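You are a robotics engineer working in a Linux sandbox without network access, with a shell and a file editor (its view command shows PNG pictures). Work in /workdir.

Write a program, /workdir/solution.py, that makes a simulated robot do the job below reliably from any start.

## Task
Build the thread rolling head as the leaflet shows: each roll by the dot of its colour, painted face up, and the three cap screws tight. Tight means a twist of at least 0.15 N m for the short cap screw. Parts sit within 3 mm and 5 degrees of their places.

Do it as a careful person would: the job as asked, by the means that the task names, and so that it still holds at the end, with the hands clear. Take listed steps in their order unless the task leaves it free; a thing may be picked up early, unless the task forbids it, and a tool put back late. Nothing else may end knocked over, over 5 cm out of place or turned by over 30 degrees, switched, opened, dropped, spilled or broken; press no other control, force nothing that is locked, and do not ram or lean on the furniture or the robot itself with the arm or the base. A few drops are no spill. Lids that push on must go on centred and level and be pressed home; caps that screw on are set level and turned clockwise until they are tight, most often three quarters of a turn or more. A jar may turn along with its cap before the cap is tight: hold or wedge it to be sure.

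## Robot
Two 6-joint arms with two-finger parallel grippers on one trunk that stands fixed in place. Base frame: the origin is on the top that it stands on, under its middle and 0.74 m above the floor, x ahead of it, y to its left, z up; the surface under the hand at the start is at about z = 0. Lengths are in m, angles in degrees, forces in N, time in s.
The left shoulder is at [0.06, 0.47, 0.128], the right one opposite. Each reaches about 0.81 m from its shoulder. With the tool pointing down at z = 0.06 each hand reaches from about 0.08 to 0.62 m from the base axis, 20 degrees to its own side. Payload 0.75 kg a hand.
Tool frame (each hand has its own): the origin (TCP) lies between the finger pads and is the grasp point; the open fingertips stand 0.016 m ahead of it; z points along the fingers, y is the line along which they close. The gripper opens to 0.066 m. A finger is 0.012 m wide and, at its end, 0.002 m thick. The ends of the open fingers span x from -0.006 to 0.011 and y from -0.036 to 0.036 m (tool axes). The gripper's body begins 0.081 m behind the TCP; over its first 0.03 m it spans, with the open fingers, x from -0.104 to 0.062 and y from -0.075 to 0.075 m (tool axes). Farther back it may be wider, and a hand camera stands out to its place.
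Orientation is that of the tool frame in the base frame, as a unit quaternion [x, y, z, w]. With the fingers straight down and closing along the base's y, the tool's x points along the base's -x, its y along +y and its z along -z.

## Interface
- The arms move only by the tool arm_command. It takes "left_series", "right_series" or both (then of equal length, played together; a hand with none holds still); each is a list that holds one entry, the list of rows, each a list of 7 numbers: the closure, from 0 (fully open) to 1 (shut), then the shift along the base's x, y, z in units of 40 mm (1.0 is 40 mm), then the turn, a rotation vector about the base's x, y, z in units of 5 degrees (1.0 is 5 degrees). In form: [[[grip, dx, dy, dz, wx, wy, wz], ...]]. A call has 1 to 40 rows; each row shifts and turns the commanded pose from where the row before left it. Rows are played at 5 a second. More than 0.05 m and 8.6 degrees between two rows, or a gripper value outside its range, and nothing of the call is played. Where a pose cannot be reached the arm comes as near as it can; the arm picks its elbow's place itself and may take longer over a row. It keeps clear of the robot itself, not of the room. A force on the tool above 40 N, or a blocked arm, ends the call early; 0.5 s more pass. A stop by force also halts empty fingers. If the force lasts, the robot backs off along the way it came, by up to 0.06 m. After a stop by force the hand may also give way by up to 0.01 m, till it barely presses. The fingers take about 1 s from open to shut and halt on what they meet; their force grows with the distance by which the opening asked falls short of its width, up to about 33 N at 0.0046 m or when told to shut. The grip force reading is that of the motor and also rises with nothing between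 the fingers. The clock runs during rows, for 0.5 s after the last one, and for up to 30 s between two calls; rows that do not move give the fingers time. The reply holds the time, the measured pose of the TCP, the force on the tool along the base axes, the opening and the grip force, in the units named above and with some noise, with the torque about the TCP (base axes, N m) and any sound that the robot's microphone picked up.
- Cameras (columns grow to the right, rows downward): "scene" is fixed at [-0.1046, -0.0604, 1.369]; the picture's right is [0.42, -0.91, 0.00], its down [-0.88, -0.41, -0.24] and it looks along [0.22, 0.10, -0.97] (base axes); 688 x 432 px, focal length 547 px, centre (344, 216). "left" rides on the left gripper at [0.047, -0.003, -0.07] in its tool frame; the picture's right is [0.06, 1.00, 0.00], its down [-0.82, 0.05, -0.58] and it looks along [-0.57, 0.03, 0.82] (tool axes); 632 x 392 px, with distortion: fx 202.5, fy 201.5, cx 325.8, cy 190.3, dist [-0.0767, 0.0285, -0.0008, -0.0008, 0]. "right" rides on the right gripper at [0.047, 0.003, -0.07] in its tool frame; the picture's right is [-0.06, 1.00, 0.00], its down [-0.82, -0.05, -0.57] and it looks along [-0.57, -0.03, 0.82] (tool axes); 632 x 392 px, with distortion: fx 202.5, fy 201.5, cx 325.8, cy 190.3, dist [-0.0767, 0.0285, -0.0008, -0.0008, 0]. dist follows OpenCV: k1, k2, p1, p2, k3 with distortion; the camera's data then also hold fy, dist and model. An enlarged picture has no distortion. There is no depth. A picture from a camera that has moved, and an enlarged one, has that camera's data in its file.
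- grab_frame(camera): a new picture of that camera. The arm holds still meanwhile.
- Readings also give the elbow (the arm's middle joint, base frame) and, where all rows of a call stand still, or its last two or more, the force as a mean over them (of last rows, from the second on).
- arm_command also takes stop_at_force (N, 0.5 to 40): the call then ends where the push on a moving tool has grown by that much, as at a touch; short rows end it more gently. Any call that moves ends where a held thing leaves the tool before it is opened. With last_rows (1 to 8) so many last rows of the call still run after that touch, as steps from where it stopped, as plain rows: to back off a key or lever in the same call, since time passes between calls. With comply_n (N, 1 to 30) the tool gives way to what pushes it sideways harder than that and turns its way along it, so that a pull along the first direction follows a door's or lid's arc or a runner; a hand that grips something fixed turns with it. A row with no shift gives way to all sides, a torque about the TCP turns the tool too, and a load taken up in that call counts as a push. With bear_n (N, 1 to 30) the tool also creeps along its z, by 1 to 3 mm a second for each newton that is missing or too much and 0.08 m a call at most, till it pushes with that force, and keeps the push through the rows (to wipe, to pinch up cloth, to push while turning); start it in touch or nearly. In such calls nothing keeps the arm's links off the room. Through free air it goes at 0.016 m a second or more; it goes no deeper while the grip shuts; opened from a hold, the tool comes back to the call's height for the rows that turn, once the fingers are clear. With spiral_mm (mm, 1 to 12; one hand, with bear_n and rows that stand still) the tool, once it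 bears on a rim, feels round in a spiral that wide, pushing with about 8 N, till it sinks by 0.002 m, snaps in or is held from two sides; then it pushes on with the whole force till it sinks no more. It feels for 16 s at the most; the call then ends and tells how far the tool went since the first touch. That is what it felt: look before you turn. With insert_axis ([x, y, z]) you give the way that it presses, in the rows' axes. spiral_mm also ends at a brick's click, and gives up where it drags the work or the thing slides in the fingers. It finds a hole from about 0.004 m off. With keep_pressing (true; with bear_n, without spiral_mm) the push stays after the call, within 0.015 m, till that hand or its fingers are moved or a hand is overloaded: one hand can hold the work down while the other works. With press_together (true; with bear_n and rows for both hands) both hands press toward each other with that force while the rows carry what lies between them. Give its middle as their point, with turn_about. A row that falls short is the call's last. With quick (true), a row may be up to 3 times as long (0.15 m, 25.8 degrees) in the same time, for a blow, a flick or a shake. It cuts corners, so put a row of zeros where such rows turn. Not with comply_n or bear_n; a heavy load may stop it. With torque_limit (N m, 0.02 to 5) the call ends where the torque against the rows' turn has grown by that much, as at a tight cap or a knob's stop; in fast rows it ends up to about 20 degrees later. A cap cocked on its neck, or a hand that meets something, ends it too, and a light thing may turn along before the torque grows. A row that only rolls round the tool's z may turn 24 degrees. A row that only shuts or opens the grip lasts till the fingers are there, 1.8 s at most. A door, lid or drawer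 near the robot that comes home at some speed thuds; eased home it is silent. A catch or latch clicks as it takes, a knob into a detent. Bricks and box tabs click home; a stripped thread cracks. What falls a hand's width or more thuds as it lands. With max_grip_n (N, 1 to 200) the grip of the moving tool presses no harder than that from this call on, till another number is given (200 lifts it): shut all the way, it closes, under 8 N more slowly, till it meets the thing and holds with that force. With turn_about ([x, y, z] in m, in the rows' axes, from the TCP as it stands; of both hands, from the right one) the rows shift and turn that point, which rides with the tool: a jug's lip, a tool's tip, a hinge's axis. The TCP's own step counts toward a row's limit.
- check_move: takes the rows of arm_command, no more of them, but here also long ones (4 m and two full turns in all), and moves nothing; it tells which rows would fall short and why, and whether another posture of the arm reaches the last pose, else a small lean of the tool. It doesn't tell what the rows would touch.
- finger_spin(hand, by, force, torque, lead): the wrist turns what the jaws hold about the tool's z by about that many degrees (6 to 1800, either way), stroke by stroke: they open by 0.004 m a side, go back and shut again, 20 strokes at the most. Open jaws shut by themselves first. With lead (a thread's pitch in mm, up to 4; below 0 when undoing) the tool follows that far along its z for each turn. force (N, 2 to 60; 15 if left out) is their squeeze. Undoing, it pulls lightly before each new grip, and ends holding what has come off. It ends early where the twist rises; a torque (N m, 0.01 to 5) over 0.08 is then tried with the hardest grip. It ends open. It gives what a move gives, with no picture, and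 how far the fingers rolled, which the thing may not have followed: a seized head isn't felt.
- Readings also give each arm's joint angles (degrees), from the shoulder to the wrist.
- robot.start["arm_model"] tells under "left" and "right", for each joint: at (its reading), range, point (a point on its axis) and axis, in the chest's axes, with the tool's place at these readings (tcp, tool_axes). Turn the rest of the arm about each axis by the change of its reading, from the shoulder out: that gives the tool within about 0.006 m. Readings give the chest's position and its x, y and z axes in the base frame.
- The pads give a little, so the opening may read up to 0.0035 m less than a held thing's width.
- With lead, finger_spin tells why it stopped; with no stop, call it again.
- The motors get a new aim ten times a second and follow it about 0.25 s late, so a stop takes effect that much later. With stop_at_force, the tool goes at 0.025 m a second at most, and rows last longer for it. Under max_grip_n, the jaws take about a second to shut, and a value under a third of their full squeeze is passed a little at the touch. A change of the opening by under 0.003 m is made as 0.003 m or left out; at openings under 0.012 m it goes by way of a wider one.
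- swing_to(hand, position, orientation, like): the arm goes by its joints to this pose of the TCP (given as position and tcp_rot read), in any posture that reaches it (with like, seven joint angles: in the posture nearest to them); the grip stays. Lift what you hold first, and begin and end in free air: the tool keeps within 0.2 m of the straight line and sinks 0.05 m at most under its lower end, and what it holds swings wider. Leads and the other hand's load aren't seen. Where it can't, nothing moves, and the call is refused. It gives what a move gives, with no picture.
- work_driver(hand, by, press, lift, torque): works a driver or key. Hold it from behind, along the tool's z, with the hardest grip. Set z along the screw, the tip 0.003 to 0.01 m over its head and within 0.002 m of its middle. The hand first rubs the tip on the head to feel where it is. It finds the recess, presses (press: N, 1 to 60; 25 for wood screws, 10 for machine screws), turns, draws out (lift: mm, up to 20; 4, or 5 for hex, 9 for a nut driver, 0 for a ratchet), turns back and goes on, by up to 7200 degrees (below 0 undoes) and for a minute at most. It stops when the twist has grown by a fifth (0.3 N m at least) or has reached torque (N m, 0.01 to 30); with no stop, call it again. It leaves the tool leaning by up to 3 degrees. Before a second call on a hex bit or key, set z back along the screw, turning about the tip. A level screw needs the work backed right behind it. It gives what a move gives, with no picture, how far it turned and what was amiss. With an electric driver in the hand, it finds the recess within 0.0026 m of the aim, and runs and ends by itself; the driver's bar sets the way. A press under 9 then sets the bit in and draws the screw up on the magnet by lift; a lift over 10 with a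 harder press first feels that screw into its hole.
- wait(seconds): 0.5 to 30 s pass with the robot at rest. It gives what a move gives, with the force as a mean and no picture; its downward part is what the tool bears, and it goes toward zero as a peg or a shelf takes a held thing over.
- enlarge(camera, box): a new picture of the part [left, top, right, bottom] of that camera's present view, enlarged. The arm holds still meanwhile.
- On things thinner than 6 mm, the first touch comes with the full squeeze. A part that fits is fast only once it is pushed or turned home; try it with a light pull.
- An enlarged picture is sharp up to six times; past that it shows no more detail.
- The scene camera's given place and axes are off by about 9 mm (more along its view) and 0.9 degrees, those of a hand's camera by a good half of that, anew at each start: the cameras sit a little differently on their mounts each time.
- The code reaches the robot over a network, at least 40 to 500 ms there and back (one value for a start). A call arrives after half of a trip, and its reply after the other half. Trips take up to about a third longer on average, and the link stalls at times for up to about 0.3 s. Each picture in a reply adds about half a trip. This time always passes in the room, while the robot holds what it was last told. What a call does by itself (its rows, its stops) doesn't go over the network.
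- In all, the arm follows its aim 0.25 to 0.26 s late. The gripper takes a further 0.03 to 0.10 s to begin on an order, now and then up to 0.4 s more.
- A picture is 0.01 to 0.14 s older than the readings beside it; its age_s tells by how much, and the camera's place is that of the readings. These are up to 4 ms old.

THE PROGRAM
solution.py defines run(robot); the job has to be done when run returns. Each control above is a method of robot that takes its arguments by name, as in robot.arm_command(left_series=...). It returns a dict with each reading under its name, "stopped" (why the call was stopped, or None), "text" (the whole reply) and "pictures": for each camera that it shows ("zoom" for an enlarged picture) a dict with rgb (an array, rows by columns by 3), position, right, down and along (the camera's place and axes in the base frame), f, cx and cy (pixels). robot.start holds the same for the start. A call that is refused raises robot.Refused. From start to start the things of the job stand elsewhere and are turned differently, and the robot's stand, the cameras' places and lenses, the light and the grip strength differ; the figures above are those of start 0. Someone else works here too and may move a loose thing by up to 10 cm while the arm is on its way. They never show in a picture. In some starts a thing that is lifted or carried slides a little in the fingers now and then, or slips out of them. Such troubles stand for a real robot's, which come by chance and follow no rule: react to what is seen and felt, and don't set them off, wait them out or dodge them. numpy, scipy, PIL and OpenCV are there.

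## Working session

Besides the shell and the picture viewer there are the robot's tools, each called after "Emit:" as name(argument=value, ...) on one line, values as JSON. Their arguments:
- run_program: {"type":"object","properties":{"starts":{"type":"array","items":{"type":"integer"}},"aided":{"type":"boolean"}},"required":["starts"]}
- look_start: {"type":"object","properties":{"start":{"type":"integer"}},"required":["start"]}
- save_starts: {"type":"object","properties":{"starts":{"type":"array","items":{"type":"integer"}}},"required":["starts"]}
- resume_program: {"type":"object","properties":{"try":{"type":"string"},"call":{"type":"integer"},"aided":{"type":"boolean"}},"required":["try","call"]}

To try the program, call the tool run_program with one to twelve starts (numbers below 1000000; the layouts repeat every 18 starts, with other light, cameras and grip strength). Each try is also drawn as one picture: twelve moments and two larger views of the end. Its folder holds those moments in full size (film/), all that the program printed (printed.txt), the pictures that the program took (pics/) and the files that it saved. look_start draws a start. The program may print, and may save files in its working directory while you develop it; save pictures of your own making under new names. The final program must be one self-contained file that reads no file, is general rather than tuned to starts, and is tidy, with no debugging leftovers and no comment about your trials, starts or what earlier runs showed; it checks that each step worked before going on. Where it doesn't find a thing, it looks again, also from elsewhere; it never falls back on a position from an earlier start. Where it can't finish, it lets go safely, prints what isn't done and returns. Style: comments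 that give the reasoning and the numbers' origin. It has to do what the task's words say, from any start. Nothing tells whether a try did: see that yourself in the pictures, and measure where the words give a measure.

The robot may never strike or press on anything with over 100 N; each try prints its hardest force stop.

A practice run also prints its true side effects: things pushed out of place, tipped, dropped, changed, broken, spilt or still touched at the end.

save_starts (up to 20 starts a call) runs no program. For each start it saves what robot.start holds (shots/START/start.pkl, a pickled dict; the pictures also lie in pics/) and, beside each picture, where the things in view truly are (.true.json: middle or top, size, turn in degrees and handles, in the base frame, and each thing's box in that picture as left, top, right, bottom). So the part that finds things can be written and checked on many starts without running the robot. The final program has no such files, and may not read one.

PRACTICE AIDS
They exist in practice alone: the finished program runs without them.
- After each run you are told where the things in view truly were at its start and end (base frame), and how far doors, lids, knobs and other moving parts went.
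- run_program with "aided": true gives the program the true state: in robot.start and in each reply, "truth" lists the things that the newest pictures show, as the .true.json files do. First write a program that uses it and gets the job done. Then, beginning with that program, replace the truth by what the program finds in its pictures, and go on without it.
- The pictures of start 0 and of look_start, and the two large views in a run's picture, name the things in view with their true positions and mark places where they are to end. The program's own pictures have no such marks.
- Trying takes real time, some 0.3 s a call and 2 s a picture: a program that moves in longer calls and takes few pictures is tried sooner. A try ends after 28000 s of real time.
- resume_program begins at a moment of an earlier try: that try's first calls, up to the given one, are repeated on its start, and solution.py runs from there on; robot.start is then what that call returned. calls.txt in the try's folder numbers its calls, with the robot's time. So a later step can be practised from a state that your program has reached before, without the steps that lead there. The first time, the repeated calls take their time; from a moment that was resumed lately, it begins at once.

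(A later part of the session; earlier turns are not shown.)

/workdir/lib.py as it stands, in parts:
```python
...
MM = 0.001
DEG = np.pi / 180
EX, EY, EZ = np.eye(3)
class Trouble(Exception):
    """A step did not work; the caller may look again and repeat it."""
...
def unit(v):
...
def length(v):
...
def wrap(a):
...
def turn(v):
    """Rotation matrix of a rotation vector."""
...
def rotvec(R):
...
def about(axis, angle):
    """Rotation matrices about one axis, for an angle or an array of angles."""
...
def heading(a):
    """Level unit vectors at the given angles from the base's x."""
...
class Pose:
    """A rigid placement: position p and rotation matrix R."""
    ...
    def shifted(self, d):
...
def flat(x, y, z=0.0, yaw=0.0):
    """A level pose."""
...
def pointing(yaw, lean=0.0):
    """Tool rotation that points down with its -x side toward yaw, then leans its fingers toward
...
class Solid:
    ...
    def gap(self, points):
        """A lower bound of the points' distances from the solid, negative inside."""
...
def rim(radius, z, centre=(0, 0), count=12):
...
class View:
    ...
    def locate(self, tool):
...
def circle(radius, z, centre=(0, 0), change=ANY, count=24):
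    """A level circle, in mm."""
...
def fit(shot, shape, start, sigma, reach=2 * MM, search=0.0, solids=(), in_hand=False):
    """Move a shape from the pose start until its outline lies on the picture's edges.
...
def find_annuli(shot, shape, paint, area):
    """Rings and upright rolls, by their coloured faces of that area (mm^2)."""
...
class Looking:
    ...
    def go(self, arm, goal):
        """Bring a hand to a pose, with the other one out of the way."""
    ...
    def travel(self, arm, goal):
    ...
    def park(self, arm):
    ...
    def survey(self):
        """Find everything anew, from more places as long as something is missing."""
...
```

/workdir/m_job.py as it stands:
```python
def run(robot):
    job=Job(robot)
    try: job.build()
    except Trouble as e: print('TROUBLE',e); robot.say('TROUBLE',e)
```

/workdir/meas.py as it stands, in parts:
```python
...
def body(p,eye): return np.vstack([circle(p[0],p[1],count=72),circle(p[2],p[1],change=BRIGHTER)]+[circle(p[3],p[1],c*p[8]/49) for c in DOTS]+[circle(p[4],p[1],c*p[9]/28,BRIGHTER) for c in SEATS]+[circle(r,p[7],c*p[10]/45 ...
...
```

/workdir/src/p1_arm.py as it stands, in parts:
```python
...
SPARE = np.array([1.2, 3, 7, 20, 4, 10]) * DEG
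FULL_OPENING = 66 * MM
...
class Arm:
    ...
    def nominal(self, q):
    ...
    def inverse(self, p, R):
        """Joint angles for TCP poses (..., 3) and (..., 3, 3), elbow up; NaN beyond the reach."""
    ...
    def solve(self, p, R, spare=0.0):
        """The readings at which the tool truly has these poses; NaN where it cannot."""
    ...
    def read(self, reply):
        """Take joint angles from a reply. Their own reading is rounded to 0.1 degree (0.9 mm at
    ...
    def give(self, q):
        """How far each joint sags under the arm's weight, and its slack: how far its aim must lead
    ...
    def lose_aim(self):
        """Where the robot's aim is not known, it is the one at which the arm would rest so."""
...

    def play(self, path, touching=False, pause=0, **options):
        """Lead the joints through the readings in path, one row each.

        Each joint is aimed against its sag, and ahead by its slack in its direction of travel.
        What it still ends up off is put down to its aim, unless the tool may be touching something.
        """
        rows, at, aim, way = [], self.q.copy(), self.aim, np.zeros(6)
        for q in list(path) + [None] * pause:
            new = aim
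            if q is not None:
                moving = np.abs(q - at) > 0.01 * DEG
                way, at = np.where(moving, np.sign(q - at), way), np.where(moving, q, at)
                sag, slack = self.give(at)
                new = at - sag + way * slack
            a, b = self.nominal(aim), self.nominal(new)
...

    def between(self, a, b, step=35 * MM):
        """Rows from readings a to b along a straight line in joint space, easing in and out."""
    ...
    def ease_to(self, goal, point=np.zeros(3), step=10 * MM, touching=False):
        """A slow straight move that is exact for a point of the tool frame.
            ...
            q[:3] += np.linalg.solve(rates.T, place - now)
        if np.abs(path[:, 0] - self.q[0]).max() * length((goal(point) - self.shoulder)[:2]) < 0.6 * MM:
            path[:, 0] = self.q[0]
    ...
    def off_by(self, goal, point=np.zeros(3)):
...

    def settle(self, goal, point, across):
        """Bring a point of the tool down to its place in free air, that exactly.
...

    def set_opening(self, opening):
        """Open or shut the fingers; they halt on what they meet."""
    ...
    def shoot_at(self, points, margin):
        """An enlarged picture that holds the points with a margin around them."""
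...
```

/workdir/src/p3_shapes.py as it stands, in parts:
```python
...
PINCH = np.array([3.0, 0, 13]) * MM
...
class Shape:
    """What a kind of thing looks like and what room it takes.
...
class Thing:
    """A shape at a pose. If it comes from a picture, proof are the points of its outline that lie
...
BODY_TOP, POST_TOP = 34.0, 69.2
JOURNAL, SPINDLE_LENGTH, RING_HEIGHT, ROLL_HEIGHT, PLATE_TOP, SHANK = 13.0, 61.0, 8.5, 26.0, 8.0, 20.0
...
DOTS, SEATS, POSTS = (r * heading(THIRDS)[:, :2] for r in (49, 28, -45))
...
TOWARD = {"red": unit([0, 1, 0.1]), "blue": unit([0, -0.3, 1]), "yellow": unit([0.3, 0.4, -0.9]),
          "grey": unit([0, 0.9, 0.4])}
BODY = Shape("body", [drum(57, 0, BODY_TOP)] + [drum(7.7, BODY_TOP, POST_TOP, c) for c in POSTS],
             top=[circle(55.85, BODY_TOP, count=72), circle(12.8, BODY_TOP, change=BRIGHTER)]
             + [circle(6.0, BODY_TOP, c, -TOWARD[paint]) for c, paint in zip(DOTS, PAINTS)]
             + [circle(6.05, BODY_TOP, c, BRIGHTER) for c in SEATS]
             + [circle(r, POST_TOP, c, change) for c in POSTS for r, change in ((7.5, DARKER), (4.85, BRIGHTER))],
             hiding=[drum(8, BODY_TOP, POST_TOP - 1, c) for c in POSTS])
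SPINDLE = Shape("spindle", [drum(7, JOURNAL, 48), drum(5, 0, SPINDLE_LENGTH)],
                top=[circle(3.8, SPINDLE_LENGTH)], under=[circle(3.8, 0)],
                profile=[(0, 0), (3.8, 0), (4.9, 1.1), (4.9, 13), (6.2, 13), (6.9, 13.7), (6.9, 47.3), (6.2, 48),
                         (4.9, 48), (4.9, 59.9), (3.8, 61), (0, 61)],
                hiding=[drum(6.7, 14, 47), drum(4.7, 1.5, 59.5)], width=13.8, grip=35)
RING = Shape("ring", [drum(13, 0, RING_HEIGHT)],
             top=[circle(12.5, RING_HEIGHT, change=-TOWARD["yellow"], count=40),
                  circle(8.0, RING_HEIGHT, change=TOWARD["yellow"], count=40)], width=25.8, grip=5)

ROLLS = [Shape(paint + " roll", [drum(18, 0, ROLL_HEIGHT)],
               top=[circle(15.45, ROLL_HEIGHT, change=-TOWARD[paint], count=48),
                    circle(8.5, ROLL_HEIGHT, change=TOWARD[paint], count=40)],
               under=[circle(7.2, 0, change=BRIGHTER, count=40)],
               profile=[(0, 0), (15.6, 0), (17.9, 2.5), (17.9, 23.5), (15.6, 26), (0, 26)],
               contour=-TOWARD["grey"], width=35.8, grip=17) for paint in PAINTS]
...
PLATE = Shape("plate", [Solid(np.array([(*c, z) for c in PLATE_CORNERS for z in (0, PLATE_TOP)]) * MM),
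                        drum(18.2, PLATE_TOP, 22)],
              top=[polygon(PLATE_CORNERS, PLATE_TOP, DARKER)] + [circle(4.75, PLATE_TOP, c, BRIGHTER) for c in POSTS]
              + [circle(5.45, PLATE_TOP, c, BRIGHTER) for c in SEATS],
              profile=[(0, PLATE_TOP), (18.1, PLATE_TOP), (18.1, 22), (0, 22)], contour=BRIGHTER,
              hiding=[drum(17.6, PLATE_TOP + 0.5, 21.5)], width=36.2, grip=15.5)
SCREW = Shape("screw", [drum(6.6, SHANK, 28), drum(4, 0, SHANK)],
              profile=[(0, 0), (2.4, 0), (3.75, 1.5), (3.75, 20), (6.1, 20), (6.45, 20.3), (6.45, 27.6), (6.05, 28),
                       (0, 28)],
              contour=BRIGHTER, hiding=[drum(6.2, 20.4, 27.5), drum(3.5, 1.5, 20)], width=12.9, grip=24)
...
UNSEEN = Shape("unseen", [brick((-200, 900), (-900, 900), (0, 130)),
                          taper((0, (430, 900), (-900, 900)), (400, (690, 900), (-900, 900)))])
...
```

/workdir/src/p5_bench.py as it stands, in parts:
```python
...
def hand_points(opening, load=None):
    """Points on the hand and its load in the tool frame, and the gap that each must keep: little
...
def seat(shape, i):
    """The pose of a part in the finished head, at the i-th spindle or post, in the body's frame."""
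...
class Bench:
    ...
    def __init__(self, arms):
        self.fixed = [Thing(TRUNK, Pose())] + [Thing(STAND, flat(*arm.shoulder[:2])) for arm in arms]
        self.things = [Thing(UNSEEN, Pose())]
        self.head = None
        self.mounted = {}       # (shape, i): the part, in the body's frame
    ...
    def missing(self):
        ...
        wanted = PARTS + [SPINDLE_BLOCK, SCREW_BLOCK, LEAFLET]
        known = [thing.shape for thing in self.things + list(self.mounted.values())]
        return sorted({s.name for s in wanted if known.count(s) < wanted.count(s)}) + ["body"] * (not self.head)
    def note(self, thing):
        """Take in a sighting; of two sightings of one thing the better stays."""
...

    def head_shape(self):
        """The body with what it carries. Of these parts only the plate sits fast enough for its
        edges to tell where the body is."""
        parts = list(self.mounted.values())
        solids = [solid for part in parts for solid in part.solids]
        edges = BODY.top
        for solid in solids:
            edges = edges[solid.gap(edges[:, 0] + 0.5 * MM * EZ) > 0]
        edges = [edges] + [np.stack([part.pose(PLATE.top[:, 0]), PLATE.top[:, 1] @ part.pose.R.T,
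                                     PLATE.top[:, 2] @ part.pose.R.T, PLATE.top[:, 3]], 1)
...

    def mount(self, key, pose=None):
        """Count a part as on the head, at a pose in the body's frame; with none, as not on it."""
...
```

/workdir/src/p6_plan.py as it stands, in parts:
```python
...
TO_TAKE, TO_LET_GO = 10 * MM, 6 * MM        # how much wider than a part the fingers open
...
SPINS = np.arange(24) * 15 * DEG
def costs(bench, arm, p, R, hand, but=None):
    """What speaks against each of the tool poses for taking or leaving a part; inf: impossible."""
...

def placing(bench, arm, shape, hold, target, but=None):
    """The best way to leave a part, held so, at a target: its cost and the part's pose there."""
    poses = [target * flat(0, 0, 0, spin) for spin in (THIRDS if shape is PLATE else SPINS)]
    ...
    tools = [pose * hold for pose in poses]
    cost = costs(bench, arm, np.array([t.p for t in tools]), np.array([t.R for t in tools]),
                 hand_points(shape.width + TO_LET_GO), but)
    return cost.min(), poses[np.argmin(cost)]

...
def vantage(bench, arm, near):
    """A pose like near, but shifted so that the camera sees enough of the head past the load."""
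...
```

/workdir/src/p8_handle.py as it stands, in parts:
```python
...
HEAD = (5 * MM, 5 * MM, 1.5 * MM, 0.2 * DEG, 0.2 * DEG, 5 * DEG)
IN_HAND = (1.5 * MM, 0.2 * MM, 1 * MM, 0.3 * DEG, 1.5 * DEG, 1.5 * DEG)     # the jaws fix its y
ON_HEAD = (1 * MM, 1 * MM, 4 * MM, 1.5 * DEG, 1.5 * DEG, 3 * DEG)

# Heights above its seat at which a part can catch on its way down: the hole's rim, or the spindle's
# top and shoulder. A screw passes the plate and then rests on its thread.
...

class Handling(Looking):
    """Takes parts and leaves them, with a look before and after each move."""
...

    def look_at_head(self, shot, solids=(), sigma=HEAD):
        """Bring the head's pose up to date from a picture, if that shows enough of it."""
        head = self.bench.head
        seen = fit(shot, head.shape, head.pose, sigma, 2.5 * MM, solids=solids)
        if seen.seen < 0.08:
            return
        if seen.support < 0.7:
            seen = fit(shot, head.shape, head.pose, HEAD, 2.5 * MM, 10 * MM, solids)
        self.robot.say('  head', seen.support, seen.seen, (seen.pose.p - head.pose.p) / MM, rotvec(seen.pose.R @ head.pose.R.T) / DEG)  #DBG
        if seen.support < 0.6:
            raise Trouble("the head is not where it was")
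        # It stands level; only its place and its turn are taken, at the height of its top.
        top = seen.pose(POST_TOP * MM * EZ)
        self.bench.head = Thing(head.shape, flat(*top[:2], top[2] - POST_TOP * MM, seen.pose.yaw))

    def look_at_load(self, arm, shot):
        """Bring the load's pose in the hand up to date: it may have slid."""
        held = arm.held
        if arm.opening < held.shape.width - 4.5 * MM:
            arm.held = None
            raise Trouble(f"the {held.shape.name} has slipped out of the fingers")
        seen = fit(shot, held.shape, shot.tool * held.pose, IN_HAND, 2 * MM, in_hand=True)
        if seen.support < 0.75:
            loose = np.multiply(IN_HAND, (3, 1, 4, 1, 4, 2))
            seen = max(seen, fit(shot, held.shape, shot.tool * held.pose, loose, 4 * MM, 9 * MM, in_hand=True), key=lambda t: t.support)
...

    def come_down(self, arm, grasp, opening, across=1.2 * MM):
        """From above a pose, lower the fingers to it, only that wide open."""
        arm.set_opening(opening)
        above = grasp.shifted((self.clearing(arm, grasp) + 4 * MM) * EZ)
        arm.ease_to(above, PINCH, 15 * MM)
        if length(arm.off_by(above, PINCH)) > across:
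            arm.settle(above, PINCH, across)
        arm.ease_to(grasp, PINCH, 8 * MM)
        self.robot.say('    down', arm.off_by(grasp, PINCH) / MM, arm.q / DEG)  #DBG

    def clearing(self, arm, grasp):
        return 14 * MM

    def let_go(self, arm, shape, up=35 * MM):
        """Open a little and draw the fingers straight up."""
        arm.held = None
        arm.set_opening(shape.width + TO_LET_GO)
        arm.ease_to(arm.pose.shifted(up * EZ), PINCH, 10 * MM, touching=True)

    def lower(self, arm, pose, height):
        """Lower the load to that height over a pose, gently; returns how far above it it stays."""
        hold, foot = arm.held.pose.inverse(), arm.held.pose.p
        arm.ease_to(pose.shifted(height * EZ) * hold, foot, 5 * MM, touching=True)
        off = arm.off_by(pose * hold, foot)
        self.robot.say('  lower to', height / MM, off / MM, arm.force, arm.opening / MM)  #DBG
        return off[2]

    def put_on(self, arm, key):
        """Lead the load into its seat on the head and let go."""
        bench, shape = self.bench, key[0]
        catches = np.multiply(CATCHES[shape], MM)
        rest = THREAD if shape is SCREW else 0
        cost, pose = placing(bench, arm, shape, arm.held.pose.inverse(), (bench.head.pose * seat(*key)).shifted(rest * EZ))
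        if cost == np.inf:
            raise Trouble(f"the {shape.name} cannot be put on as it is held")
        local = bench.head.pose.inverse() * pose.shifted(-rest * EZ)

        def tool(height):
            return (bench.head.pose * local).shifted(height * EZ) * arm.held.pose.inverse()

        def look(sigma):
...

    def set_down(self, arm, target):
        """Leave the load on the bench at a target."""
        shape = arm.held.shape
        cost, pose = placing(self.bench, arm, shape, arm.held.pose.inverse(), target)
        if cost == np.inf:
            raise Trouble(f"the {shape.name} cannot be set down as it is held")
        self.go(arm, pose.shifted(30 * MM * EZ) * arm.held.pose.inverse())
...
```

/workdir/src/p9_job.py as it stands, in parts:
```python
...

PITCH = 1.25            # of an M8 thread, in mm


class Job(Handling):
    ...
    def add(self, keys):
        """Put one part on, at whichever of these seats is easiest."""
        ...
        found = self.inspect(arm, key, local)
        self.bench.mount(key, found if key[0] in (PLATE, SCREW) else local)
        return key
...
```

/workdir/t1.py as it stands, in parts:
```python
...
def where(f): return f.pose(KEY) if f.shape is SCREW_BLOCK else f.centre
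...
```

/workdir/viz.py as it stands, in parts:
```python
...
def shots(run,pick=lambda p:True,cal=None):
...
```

View /workdir/v/a.png

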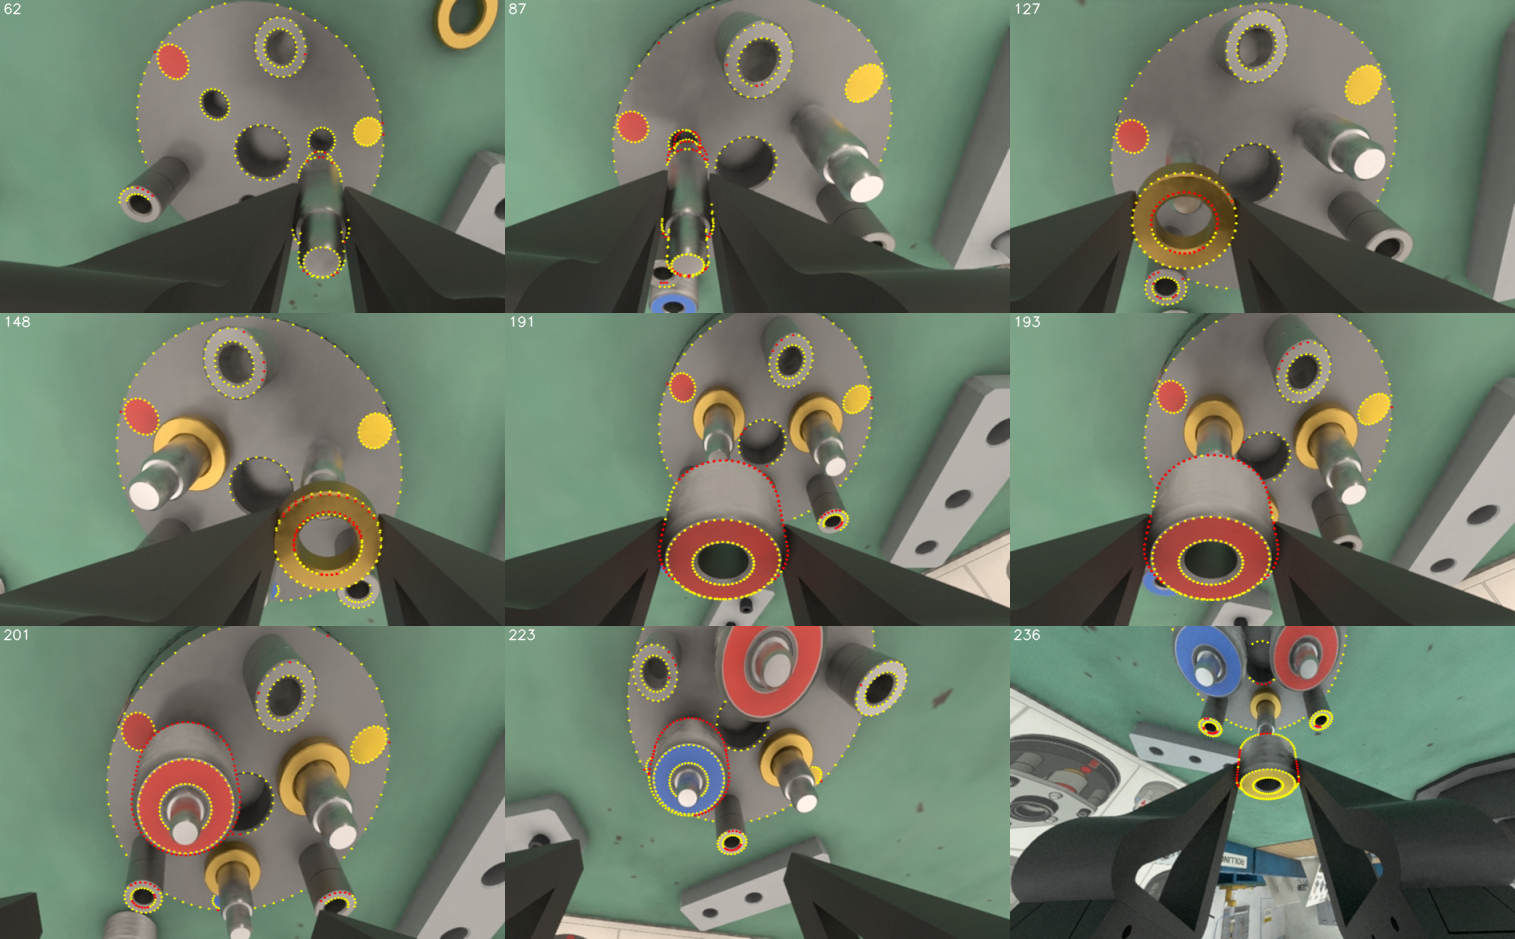

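```bash
cd /workdir && python3 - <<'E'
s=open('src/p1_arm.py').read()
a=s.index('    def play('); b=s.index('    def between(')
s=s[:a]+'''    def play(self, path, touching=False, pause=0, **limit):
        """Lead the joints through the readings in path, one row each.

        Each joint is aimed against its sag, and ahead by its slack in its direction of travel.
        Returns whether a limit that was given has ended the move.
        """
        rows, at, aim, way = [], self.q.copy(), self.aim, np.zeros(6)
        for q in list(path) + [None] * pause:
            new = aim
            if q is not None:
                moving = np.abs(q - at) > 0.01 * DEG
                way, at = np.where(moving, np.sign(q - at), way), np.where(moving, q, at)
                sag, slack = self.give(at)
                new = at - sag + way * slack
            a, b = self.nominal(aim), self.nominal(new)
            shift, spin = (b.p - a.p) / 0.04, rotvec(b.R @ a.R.T) / (5 * DEG)
            # A row may shift by 1.25 units and turn by 1.72, or by 4.8 if it only rolls.
            rolls = np.allclose(new[:5], aim[:5], atol=1e-7)
            parts = int(max(length(shift) / 1.24, length(spin) / (4.7 if rolls else 1.7))) + 1
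            rows += [[float(self.closure), *(shift / parts).tolist(), *(spin / parts).tolist()]] * parts
            aim = new
        before = self.q  #DBG
        for i in range(0, len(rows), 40):
            self.read(self.robot.arm_command(**{self.name + "_series": [rows[i:i + 40]]}, **limit))
            stop, short = self.reply["stopped"], "out of reach" in self.reply["text"]
            if stop or short:
                self.robot.say('STOP', stop, [l for l in self.reply['text'].split('\\n') if 'reach' in l], self.q / DEG, at / DEG)  #DBG
                self.lose_aim()
                if short:
                    self.shunned.append(at)
                elif limit:
                    return True
                raise Trouble(f"the {self.name} arm was stopped: {stop or 'out of reach'}")
        self.robot.note('play', self.name, at=at, aim=aim, q=self.q, before=before, way=way, touching=touching)  #DBG
        self.aim = aim
        if not touching:            # in touch it is the work that holds a joint back
            self.learn(np.abs(way) * (self.q - at), way[1] != 0)
        return False

    def learn(self, miss, lifting):
        """Put part of what the joints ended up off down to their aims. A move's own scatter is
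        about as large as the lasting error, except in height, which a load changes."""
        self.aim = self.aim + 0.4 * miss
        if lifting:
            now, meant = self.nominal(self.q).p, self.nominal(self.q - miss).p
            self.aim[1] += 0.5 * (meant[2] - now[2]) / max(length((now - self.shoulder)[:2]), 0.2)

'''+s[b:]
a=s.index('    def settle('); b=s.index('    def set_opening(')
s=s[:a]+'''    def trim(self, goal, point, across):
        """Turn the waist till a point of the tool is that near to its goal's bearing. The waist
        rests while the tool moves up or down, so this lasts."""
        for _ in range(7):
            now, there = ((pose(point) - self.shoulder)[:2] for pose in (self.pose, goal))
            angle = wrap(np.arctan2(*there[::-1]) - np.arctan2(*now[::-1]))
            self.robot.say('    trim', angle * length(now) / MM, self.off_by(goal, point) / MM)  #DBG
            if abs(angle) * length(now) < across:
                break
            self.play([self.q + angle * np.eye(6)[0]], pause=2)
            across *= 1.1

    def roll(self, angle, step, **limit):
        """Roll the tool about its z in rows of that step; returns whether the limit ended it."""
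        angles = np.linspace(0, angle, int(abs(angle) / step) + 2)
        return self.play(self.q + np.outer(np.r_[0.02 * DEG * np.sign(angle), angles[1:]], np.eye(6)[5]), True, **limit)

    def roll_room(self):
        """The readings of the last joint between which the tool may roll where it is."""
        ends = self.q[5] + np.sort(self.reply[f"{self.name} joints allow a turn about the tool's z of"]) * DEG
        return np.clip(ends + (10 * DEG, -10 * DEG), -160 * DEG, 160 * DEG)

'''+s[b:]
s=s.replace("length((goal(point) - self.shoulder)[:2]) < 0.6 * MM:","length((goal(point) - self.shoulder)[:2]) < 0.9 * MM:")
open('src/p1_arm.py','w').write(s)

s=open('src/p3_shapes.py').read()
s=s.replace('''circle(8.0, RING_HEIGHT, change=TOWARD["yellow"], count=40)], width=25.8, grip=5)''','''circle(8.0, RING_HEIGHT, change=TOWARD["yellow"], count=40)],
             profile=[(0, 0), (12.5, 0), (12.95, 0.45), (12.95, 8.05), (12.5, RING_HEIGHT), (0, RING_HEIGHT)],
             contour=-TOWARD["yellow"], width=25.8, grip=5.5)''')
open('src/p3_shapes.py','w').write(s)

s=open('src/p5_bench.py').read()
a=s.index('    def head_shape('); b=s.index('    def mount(')
s=s[:a]+'''    def head_shape(self):
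        """The body with what it carries. These parts have play, so only its own edges are used."""
        solids = [solid for part in self.mounted.values() for solid in part.solids]
        edges = BODY.top
        for solid in solids:
            edges = edges[solid.gap(edges[:, 0] + 0.5 * MM * EZ) > 0]
        return Shape("head", BODY.solids + solids, [edges], hiding=BODY.hiding + solids)

'''+s[b:]
s=s.replace('''        self.things = [Thing(UNSEEN, Pose())]
''','''        self.arms, self.things = arms, [Thing(UNSEEN, Pose())]
''').replace('''self.things + list(self.mounted.values())]''','''self.things + [*self.mounted.values(), *(a.held for a in self.arms)] if thing]''')
open('src/p5_bench.py','w').write(s)

s=open('src/p6_plan.py').read()
s=s.replace('''def placing(bench, arm, shape, hold, target, but=None):
    """The best way to leave a part, held so, at a target: its cost and the part's pose there."""''','''def placing(bench, arm, shape, hold, target, but=None, graze=0.0):
    """The best way to leave a part, held so, at a target: its cost and the part's pose there.
    graze is how much nearer to things the hand may come than is planned for otherwise."""''')
s=s.replace('''    cost = costs(bench, arm, np.array([t.p for t in tools]), np.array([t.R for t in tools]),
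                 hand_points(shape.width + TO_LET_GO), but)
''','''    points, reserve = hand_points(shape.width + TO_LET_GO)
    cost = costs(bench, arm, np.array([t.p for t in tools]), np.array([t.R for t in tools]),
                 (points, reserve - graze), but)
''')
open('src/p6_plan.py','w').write(s)

s=open('src/p8_handle.py').read()
a=s.index('# Heights above its seat'); b=s.index('class Handling')
s=s[:a]+'''# Heights above its seat at which a part can catch on its way down: the hole's rim, the spindle's
# top and shoulder, or the plate's top and the post's.
SPINDLE_TOP = BODY_TOP - JOURNAL + SPINDLE_LENGTH
CATCHES = {SPINDLE: [JOURNAL], RING: [SPINDLE_TOP - BODY_TOP, SPINDLE_TOP - JOURNAL - BODY_TOP],
           PLATE: [SPINDLE_TOP - POST_TOP], SCREW: [SHANK, SHANK - PLATE_TOP]}
CATCHES.update({roll: [height - RING_HEIGHT for height in CATCHES[RING]] for roll in ROLLS})
THREAD = 8 * MM         # how far a screw that rests on its thread is above its seat
THE_PLATE = (PLATE, 0)


'''+s[b:]
a=s.index('    def come_down(')
s=s[:a]+'''    def come_down(self, arm, grasp, opening, across=1.2 * MM):
        """From above a pose, lower the fingers to it, only that wide open."""
        arm.set_opening(opening)
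        above = grasp.shifted(18 * MM * EZ)         # the fingertips are still clear of any part
        arm.ease_to(above, PINCH, 15 * MM)
        arm.trim(above, PINCH, across)
        arm.ease_to(grasp.shifted(6 * MM * EZ), PINCH, 8 * MM)
        arm.ease_to(grasp, PINCH, 4 * MM)
        self.robot.say('    down', arm.off_by(grasp, PINCH) / MM, arm.q / DEG)  #DBG

    def let_go(self, arm, shape, up=35 * MM):
        """Open a little and draw the fingers straight up."""
        arm.held = None
        arm.set_opening(shape.width + TO_LET_GO)
        arm.ease_to(arm.pose.shifted(up * EZ), PINCH, 10 * MM, touching=True)

    def lower(self, arm, pose, height):
        """Lower the load to that height over a pose, gently; returns how far above it it stays."""
        hold, foot = arm.held.pose.inverse(), arm.held.pose.p
        arm.ease_to(pose.shifted(height * EZ) * hold, foot, 4 * MM, touching=True)
        off = arm.off_by(pose * hold, foot)
        self.robot.say('  lower to', height / MM, off / MM, arm.force, arm.opening / MM)  #DBG
        return off[2]

    def look_at_work(self, arm, sigma=HEAD):
        """One picture of the load and the head under it."""
        bench, load = self.bench, arm.pose(arm.held.pose(arm.held.shape.corners))
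        shot = arm.shoot_at(np.vstack([bench.head.pose(rim(50 * MM, 50 * MM)), load]), 6 * MM)
        self.look_at_load(arm, shot)
        shot.held = arm.held
        shot.locate(shot.tool)
        self.look_at_head(shot, sigma=sigma)

    def lead_in(self, arm, key, local):
        """From above the head, lead the load down to a pose in the body's frame; returns whether
        it got there."""
        bench, shape = self.bench, key[0]
        catches, rest = np.multiply(CATCHES[shape], MM), THREAD if shape is SCREW else 0

        def target(catch):
            """A screw has to find the hole of the plate first, which has some play on the body."""
            if shape is SCREW and catch == catches[0]:
                hole = bench.mounted[THE_PLATE].pose(np.r_[POSTS[key[1]], 0] * MM)
                return bench.head.pose * local.shifted((hole - local.p) * (1, 1, 0))
            return bench.head.pose * local

        def tool(height):
            return target(catches[0]).shifted((catches[0] + height) * EZ) * arm.held.pose.inverse()

        arm.ease_to(tool(14 * MM), arm.held.pose.p)
        self.look_at_work(arm, np.multiply(HEAD, 0.1))
        arm.ease_to(tool(6 * MM), arm.held.pose.p, 5 * MM)
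        arm.trim(tool(6 * MM), arm.held.pose.p, 0.5 * MM)
        for catch in catches:
            depth = min(6 * MM, catch - rest + 2 * MM)
            if self.lower(arm, target(catch), catch - depth) > catch - 2 * MM and catch - depth > rest:
                return False
        return self.lower(arm, target(0), rest - 3 * MM) < rest + 2.5 * MM

    def put_on(self, arm, key):
        """Put the load on the head and let go; returns its pose in the body's frame."""
        bench, shape = self.bench, key[0]
        top, rest = CATCHES[shape][0] * MM, THREAD if shape is SCREW else 0
        for _ in range(4):
            target = (bench.head.pose * seat(*key)).shifted(rest * EZ)
            cost, pose = placing(bench, arm, shape, arm.held.pose.inverse(), target, graze=2 * MM)
            if cost == np.inf:
                raise Trouble(f"the {shape.name} cannot be put on as it is held")
            local = bench.head.pose.inverse() * pose.shifted(-rest * EZ)
            above = pose.shifted((top - rest + 35 * MM) * EZ) * arm.held.pose.inverse()
            self.go(arm, vantage(bench, arm, above))
            self.look_at_work(arm)
            if length((arm.pose.p - above.p)[:2]) > 15 * MM:
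                self.go(arm, above)
            if self.lead_in(arm, key, local):
                self.let_go(arm, shape, max(top - rest, 25 * MM))
                return local.shifted(rest * EZ)
            self.robot.say('CAUGHT', shape.name)  #DBG
            arm.ease_to(arm.pose.shifted((above.p[2] - arm.pose.p[2]) * EZ), step=6 * MM, touching=True)
        raise Trouble(f"the {shape.name} catches on its way down")

    def inspect(self, arm, key, local):
        """Look at a part on the head; returns its true pose in the body's frame."""
        bench, shape = self.bench, key[0]
        bench.mount(key, local)
        arm.closure = 0.0
        pose = arm.pose
        self.go(arm, pose.shifted((0.125 - pose(PINCH)[2]) * EZ))
        bench.mount(key)
        expected = Thing(shape, bench.head.pose * local)
        shot = arm.shoot_at(bench.head.pose(rim(50 * MM, 50 * MM)), 8 * MM)
        self.look_at_head(shot, expected.solids)
        seen = fit(shot, shape, bench.head.pose * local, ON_HEAD, 3 * MM, solids=bench.head.solids)
        found = bench.head.pose.inverse() * seen.pose
        self.robot.say('  inspect', shape.name, seen.support, seen.seen, (found(shape.middle) - local(shape.middle)) / MM, rotvec(found.R @ local.R.T) / DEG)  #DBG
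        if seen.support < 0.4:
            raise Trouble(f"the {shape.name} is not on the head")
        return found

'''+s[s.index('    def set_down('):]
s=s.replace('''arm.held.pose.inverse(), target)
        if cost == np.inf:
            raise Trouble(f"the {shape.name} cannot be set down''','''arm.held.pose.inverse(), target, graze=2 * MM)
        if cost == np.inf:
            raise Trouble(f"the {shape.name} cannot be set down''')
a=s.index('    def look_at_head('); b=s.index('    def look_at_load(')
s=s[:a]+'''    def look_at_head(self, shot, solids=(), sigma=HEAD):
        """Bring the head's pose up to date from a picture, if that shows enough of it, and the
        plate's pose on it."""
        bench, head = self.bench, self.bench.head
        seen = fit(shot, head.shape, head.pose, sigma, 2.5 * MM, solids=solids)
        if seen.seen > 0.08:
            if seen.support < 0.7:
                seen = fit(shot, head.shape, head.pose, HEAD, 2.5 * MM, 10 * MM, solids)
            self.robot.say('  head', seen.support, seen.seen, (seen.pose.p - head.pose.p) / MM, rotvec(seen.pose.R @ head.pose.R.T) / DEG)  #DBG
            if seen.support < 0.6:
                raise Trouble("the head is not where it was")
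            bench.head = Thing(head.shape, levelled(seen.pose, POST_TOP * MM))
        if THE_PLATE in bench.mounted:
            screws = [s.at(head.pose) for key, part in bench.mounted.items() if key[0] is SCREW for s in part.solids]
            before = bench.head.pose * bench.mounted[THE_PLATE].pose
            seen = fit(shot, PLATE, before, PLAY, 3 * MM, solids=screws + list(solids))
            self.robot.say('  plate', seen.support, seen.seen, (bench.head.pose.inverse() * seen.pose).p / MM, (wrap(3 * (seen.pose.yaw - bench.head.pose.yaw)) / 3) / DEG, (seen.pose.p - before.p) / MM)  #DBG
            if seen.support > 0.5:
                plate = bench.head.pose.inverse() * levelled(seen.pose, PLATE_TOP * MM)
                bench.mount(THE_PLATE, flat(*plate.p, wrap(3 * plate.yaw) / 3))
            elif seen.seen > 0.2:
                raise Trouble("the plate is not where it was")

'''+s[b:]
s=s.replace('''ON_HEAD = (''','''PLAY = (2 * MM, 2 * MM, 0.3 * MM, 0.2 * DEG, 0.2 * DEG, 3 * DEG)            # the plate on its spindles
ON_HEAD = (''')
s=s.replace('''class Handling''','''def levelled(pose, height):
    """A thing that stands level, with the place that the pose gives it at that height."""
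    top = pose(height * EZ)
    return flat(*top[:2], top[2] - height, pose.yaw)


class Handling''')
open('src/p8_handle.py','w').write(s)

s=open('src/p9_job.py').read()
a=s.index('        self.bench.mount(key, found if')
s=s[:a]+'''        if key == THE_PLATE:        # whichever way round it is, it has a hole over each post
            local = flat(*found.p[:2], local.p[2], wrap(3 * found.yaw) / 3)
        self.bench.mount(key, local)
        return key

    def spin_pose(self, place):
        """The cost, the arm and the tool's pose with which a screw's head at a place is turned.
        The tool stands on the screw's axis, and leans only as far as the arm's reach demands."""
        way, lean = (x.ravel() for x in np.meshgrid(np.arange(12) * 30 * DEG, np.array([0, 2, 4, 6, 9]) * DEG))
        options = []
        for arm in self.arms:
            R = turn(heading(way) * lean[:, None]) @ pointing(np.arctan2(*(place - arm.shoulder)[1::-1]))
            p = place - PINCH[2] * R[..., 2]
            q = arm.solve(p, R, SPARE)
            cost = (lean / (3 * DEG))**2 + (np.maximum(65 * DEG - q[:, 2], 0) / (12 * DEG))**2 + (arm is self.right)
            cost += sum(12 * np.exp(-(length((q - bad)[:, :5]) / (5 * DEG))**2) for bad in arm.shunned)
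            options += [(c, arm, Pose(*pose)) for c, *pose in zip(cost, p, R) if not np.isnan(c)]
        return min(options, key=lambda option: option[0], default=(np.inf, None, None))

    def tighten(self, i):
        """Turn the i-th screw in by strokes of the wrist till it is tight."""
        key, bench = (SCREW, i), self.bench
        self.robot.tag = 'tighten'  #DBG

        def stance(height):
            return self.spin_pose((bench.head.pose * seat(*key))(SCREW.grip + (max(height, 0) + 1.5 * MM) * EZ))[1:]

        arm, pose = stance(THREAD)
        if not arm:
            raise Trouble("no arm reaches the screw upright")
        arm.closure = 0.0
        self.go(arm, pose.shifted(30 * MM * EZ))
        found = self.inspect(arm, key, bench.mounted[key].pose)
        bench.mount(key, found)
        height = found.p[2] - seat(*key).p[2]
        self.come_down(arm, stance(height)[1], SCREW.width + 8 * MM, 0.6 * MM)
        first, last = arm.roll_room()
        for _ in range(14):
            goal = stance(height)[1]
            goal = Pose(goal.p, goal.R @ about(EZ, first - arm.solve(goal.p, goal.R)[5]))
            arm.roll(first - arm.q[5], 23 * DEG)
            if length(arm.off_by(goal, AXIS)) > 1.5 * MM:
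                arm.ease_to(goal, AXIS)
                arm.trim(goal, AXIS, 0.8 * MM)
            off = arm.off_by(goal, AXIS)
            arm.set_opening(0)
            width, start = arm.opening, arm.q[5]
            tight = arm.roll(last - start, (23 if height > 3 * MM else 8) * DEG, torque_limit=0.2)
            height -= (arm.q[5] - start) / (2 * np.pi) * PITCH
            self.robot.say('  stroke', off / MM, width / MM, arm.opening / MM, (arm.q[5] - start) / DEG, 'height', height / MM, arm.reply[arm.name + '_torque'][2] * 100, arm.force, arm.off_by(goal, AXIS) / MM, tight, [t['centre'] for t in self.robot.truth or [] if 'cap screw' in t['name'] and t['centre'][2] > .06])  #DBG
            if tight:
                arm.play([], pause=3); self.robot.say('    held', arm.reply[arm.name + '_torque'][2] * 100, arm.q[5] / DEG)  #DBG
            arm.set_opening(SCREW.width + 8 * MM)
            if tight or height < -4 * MM:
                break
        arm.ease_to(arm.pose.shifted(20 * MM * EZ))
        arm.roll(-arm.q[5], 23 * DEG)
        found = self.inspect(arm, key, seat(*key))
        bench.mount(key, found)

    def draw_out(self):
        """Slide the bare body outward if a post stands too near the trunk to be reached upright.
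        The shut fingers pull it by its bore, so it does not turn."""
        bench, origin = self.bench, self.bench.head.pose.p

        def cost(shift):
            return sum(self.spin_pose(bench.head.pose(np.r_[post, POST_TOP + 20] * MM) + shift)[0] for post in POSTS)

        def free(shift):
            edge = np.vstack([bench.head.pose(rim(62 * MM, 2 * MM, count=48)) + share * shift for share in (0.5, 1)])
            return min(solid.gap(edge).min() for thing in bench.things for solid in thing.obstacles) > 0

        for _ in range(3):
            if cost(0) < 4:
                return
            goals = [origin + far * heading(way) for far in np.array([15, 25, 35, 43]) * MM for way in np.arange(-5, 6) * 15 * DEG]
            shifts = [0 * EZ] + [(goal - bench.head.pose.p) * (1, 1, 0) for goal in goals]
            shift = min(filter(free, shifts), key=lambda s: min(cost(s), 99) + length(s) / (50 * MM), default=0 * EZ)
            if length(shift) < 4 * MM:
                return
            arm, bore = self.left, bench.head.pose((BODY_TOP - 4) * MM * EZ)
            R = pointing(*(x.ravel() for x in np.meshgrid(SPINS, np.array([0, 8, 16, -8, -16]) * DEG)))
            p = bore - R @ PINCH
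            hand = hand_points(0)
            ways = costs(bench, arm, p + 12 * MM * EZ, R, hand) + costs(bench, arm, p + shift, R, hand, bench.head)
            self.robot.say('draw out', shift / MM, cost(0), cost(shift), ways.min())  #DBG
            if ways.min() == np.inf:
                return
            grip = Pose(bore - p[np.argmin(ways)], R[np.argmin(ways)])
            arm.closure = 0.0
            self.go(arm, Pose(bore - grip.p + 75 * MM * EZ, grip.R))
            self.look_at_head(arm.shoot_at(bench.head.pose(rim(50 * MM, 50 * MM)), 8 * MM))
            start = Pose(bench.head.pose((BODY_TOP - 4) * MM * EZ) - grip.p, grip.R)
            self.come_down(arm, start, 0)
            end = start.shifted(shift + 3 * MM * unit(shift))       # the fingers have that much play
            arm.ease_to(end, PINCH, 4 * MM, touching=True)
            self.robot.say('  pulled', arm.off_by(end, PINCH) / MM, arm.force)  #DBG
            arm.ease_to(end.shifted(-np.clip(arm.off_by(end, PINCH), -6 * MM, 6 * MM)), PINCH, 4 * MM, touching=True)
            self.robot.say('  pulled', arm.off_by(end, PINCH) / MM, arm.force)  #DBG
            moved = ((arm.pose.p - start.p) - 3 * MM * unit(shift)) * (1, 1, 0)
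            bench.head = Thing(bench.head.shape, bench.head.pose.shifted(moved))
            arm.ease_to(start.shifted(moved + 5 * MM * EZ), PINCH, touching=True)
            arm.ease_to(start.shifted(moved + 75 * MM * EZ), PINCH, 15 * MM)
            arm.set_opening(FULL_OPENING)
            self.look_at_head(arm.shoot_at(bench.head.pose(rim(50 * MM, 50 * MM)), 8 * MM))

    def build(self):
        self.survey()
        self.draw_out()
        for shapes in ([SPINDLE] * 3, [RING] * 3, ROLLS, [PLATE], [SCREW] * 3):
            keys = [(shape, i) for i, shape in enumerate(shapes)]
            while keys:
                keys.remove(self.add([k for k in keys if k[0] is keys[0][0]]))
        for i in range(3):
            self.tighten(i)
        for arm in self.arms:
            self.park(arm)
'''
s=s.replace('''PITCH = 1.25            # of an M8 thread, in mm
''','''PITCH = 1.25 * MM       # of an M8 thread
AXIS = PINCH * EZ       # where the fingers hold a screw's head to turn it
''')
open('src/p9_job.py','w').write(s)
E
./build.sh m_job.py && python3 - <<'E'
from viz import *
for run in ('runs/015_start6','runs/015_start0'):
    lg,notes,A,S=shots(run,lambda p:p['tag'] in ('survey','ring'))
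    H={i:k['held'] for i,a,k in notes if a[0]=='fits'}
    o=[]
    for s in S:
        if s.p['tag']=='survey':
            for t in find_annuli(s,RING,'yellow',290): o.append(f'{t.support:.2f}({t.centre[0]*1e3:.1f},{t.centre[1]*1e3:.1f},{t.centre[2]*1e3:.1f})')
        elif H.get(s.p['i']):
            P=Pose(*H[s.p['i']][1][1:]); t=fit(s,RING,s.tool*P,IN_HAND,2*MM,in_hand=True); n=s.tool.inverse()*t.pose
            print(s.p['i'],round(t.support,2),((n.p-P.p)/MM).round(1),(rotvec(n.R@P.R.T)/DEG).round(1))
    print(run,' '.join(o))
E
```

```text
135 0.71 [-0.6  0.   0.9] [-0.  -1.3 -0. ]
137 0.7 [-0.6  0.   1. ] [-0.   2.1 -0. ]
159 0.73 [-0.6  0.   0.9] [ 0.  -0.8 -0. ]
161 0.68 [-0.1 -0.   0.2] [ 0.   0.1 -0. ]
179 0.56 [-0.5  0.   0.9] [-0.   1.5 -0. ]
181 0.64 [-0.6 -0.   0.9] [-0.  -1.4 -0.1]
runs/015_start6 0.83(460.1,209.6,4.1) 0.79(459.6,209.6,4.1) 0.86(215.8,335.6,3.8) 0.85(157.8,182.7,3.9) 0.90(215.8,336.1,3.8) 0.90(215.9,336.1,3.8) 0.70(459.0,209.2,4.0) 0.70(156.2,183.2,3.8)
125 0.64 [-1.   0.1  1.5] [-0.   2.2 -0. ]
127 0.64 [-0.7  0.1  1. ] [0. 0. 0.]
146 0.73 [-0.2 -0.   0.4] [ 0.1 -0.  -0. ]
148 0.74 [-0.2  0.   0.4] [-0.  -0.1 -0. ]
169 0.7 [-0.4  0.   0.6] [-0.  -0.9 -0.1]
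171 0.69 [-0.5  0.   0.7] [-0.  -1.3 -0.2]
runs/015_start0 0.73(489.0,355.3,4.2) 0.81(326.3,163.3,4.1) 0.82(193.0,407.7,4.1) 0.70(489.0,355.2,4.2) 0.74(326.1,163.4,4.2) 0.82(192.4,407.9,4.1) 0.60(489.2,355.6,3.9) 0.71(326.3,163.1,4.2) 0.58(488.9,355.1,4.1) 0.57(191.8,408.9,4.2) 0.70(326.3,163.1,4.3)
```

```bash
cd /workdir && wc -l src/*.py && cat build.sh && cat m_job.py
```

```text
  164 src/p0_head.py
  320 src/p1_arm.py
  292 src/p2_vision.py
  157 src/p3_shapes.py
  138 src/p4_find.py
   88 src/p5_bench.py
  142 src/p6_plan.py
  135 src/p7_look.py
  216 src/p8_handle.py
  191 src/p9_job.py
 1843 total
#!/bin/bash
# build.sh MAIN  -> dev solution.py ; lib.py always holds the parts without main
cat src/p*.py > lib.py
{ cat lib.py; cat $1; cat <<'E'


_run = run
def run(robot):
    import sys; sys.path.insert(0, '/workdir')
    from dev import Log
    robot = Log(robot)
    try: _run(robot)
    finally: robot.save()
E
} > solution.py; python3 -c "import solution"
def run(robot):
    job=Job(robot)
    try: job.build()
    except Trouble as e: print('TROUBLE',e); robot.say('TROUBLE',e)
```

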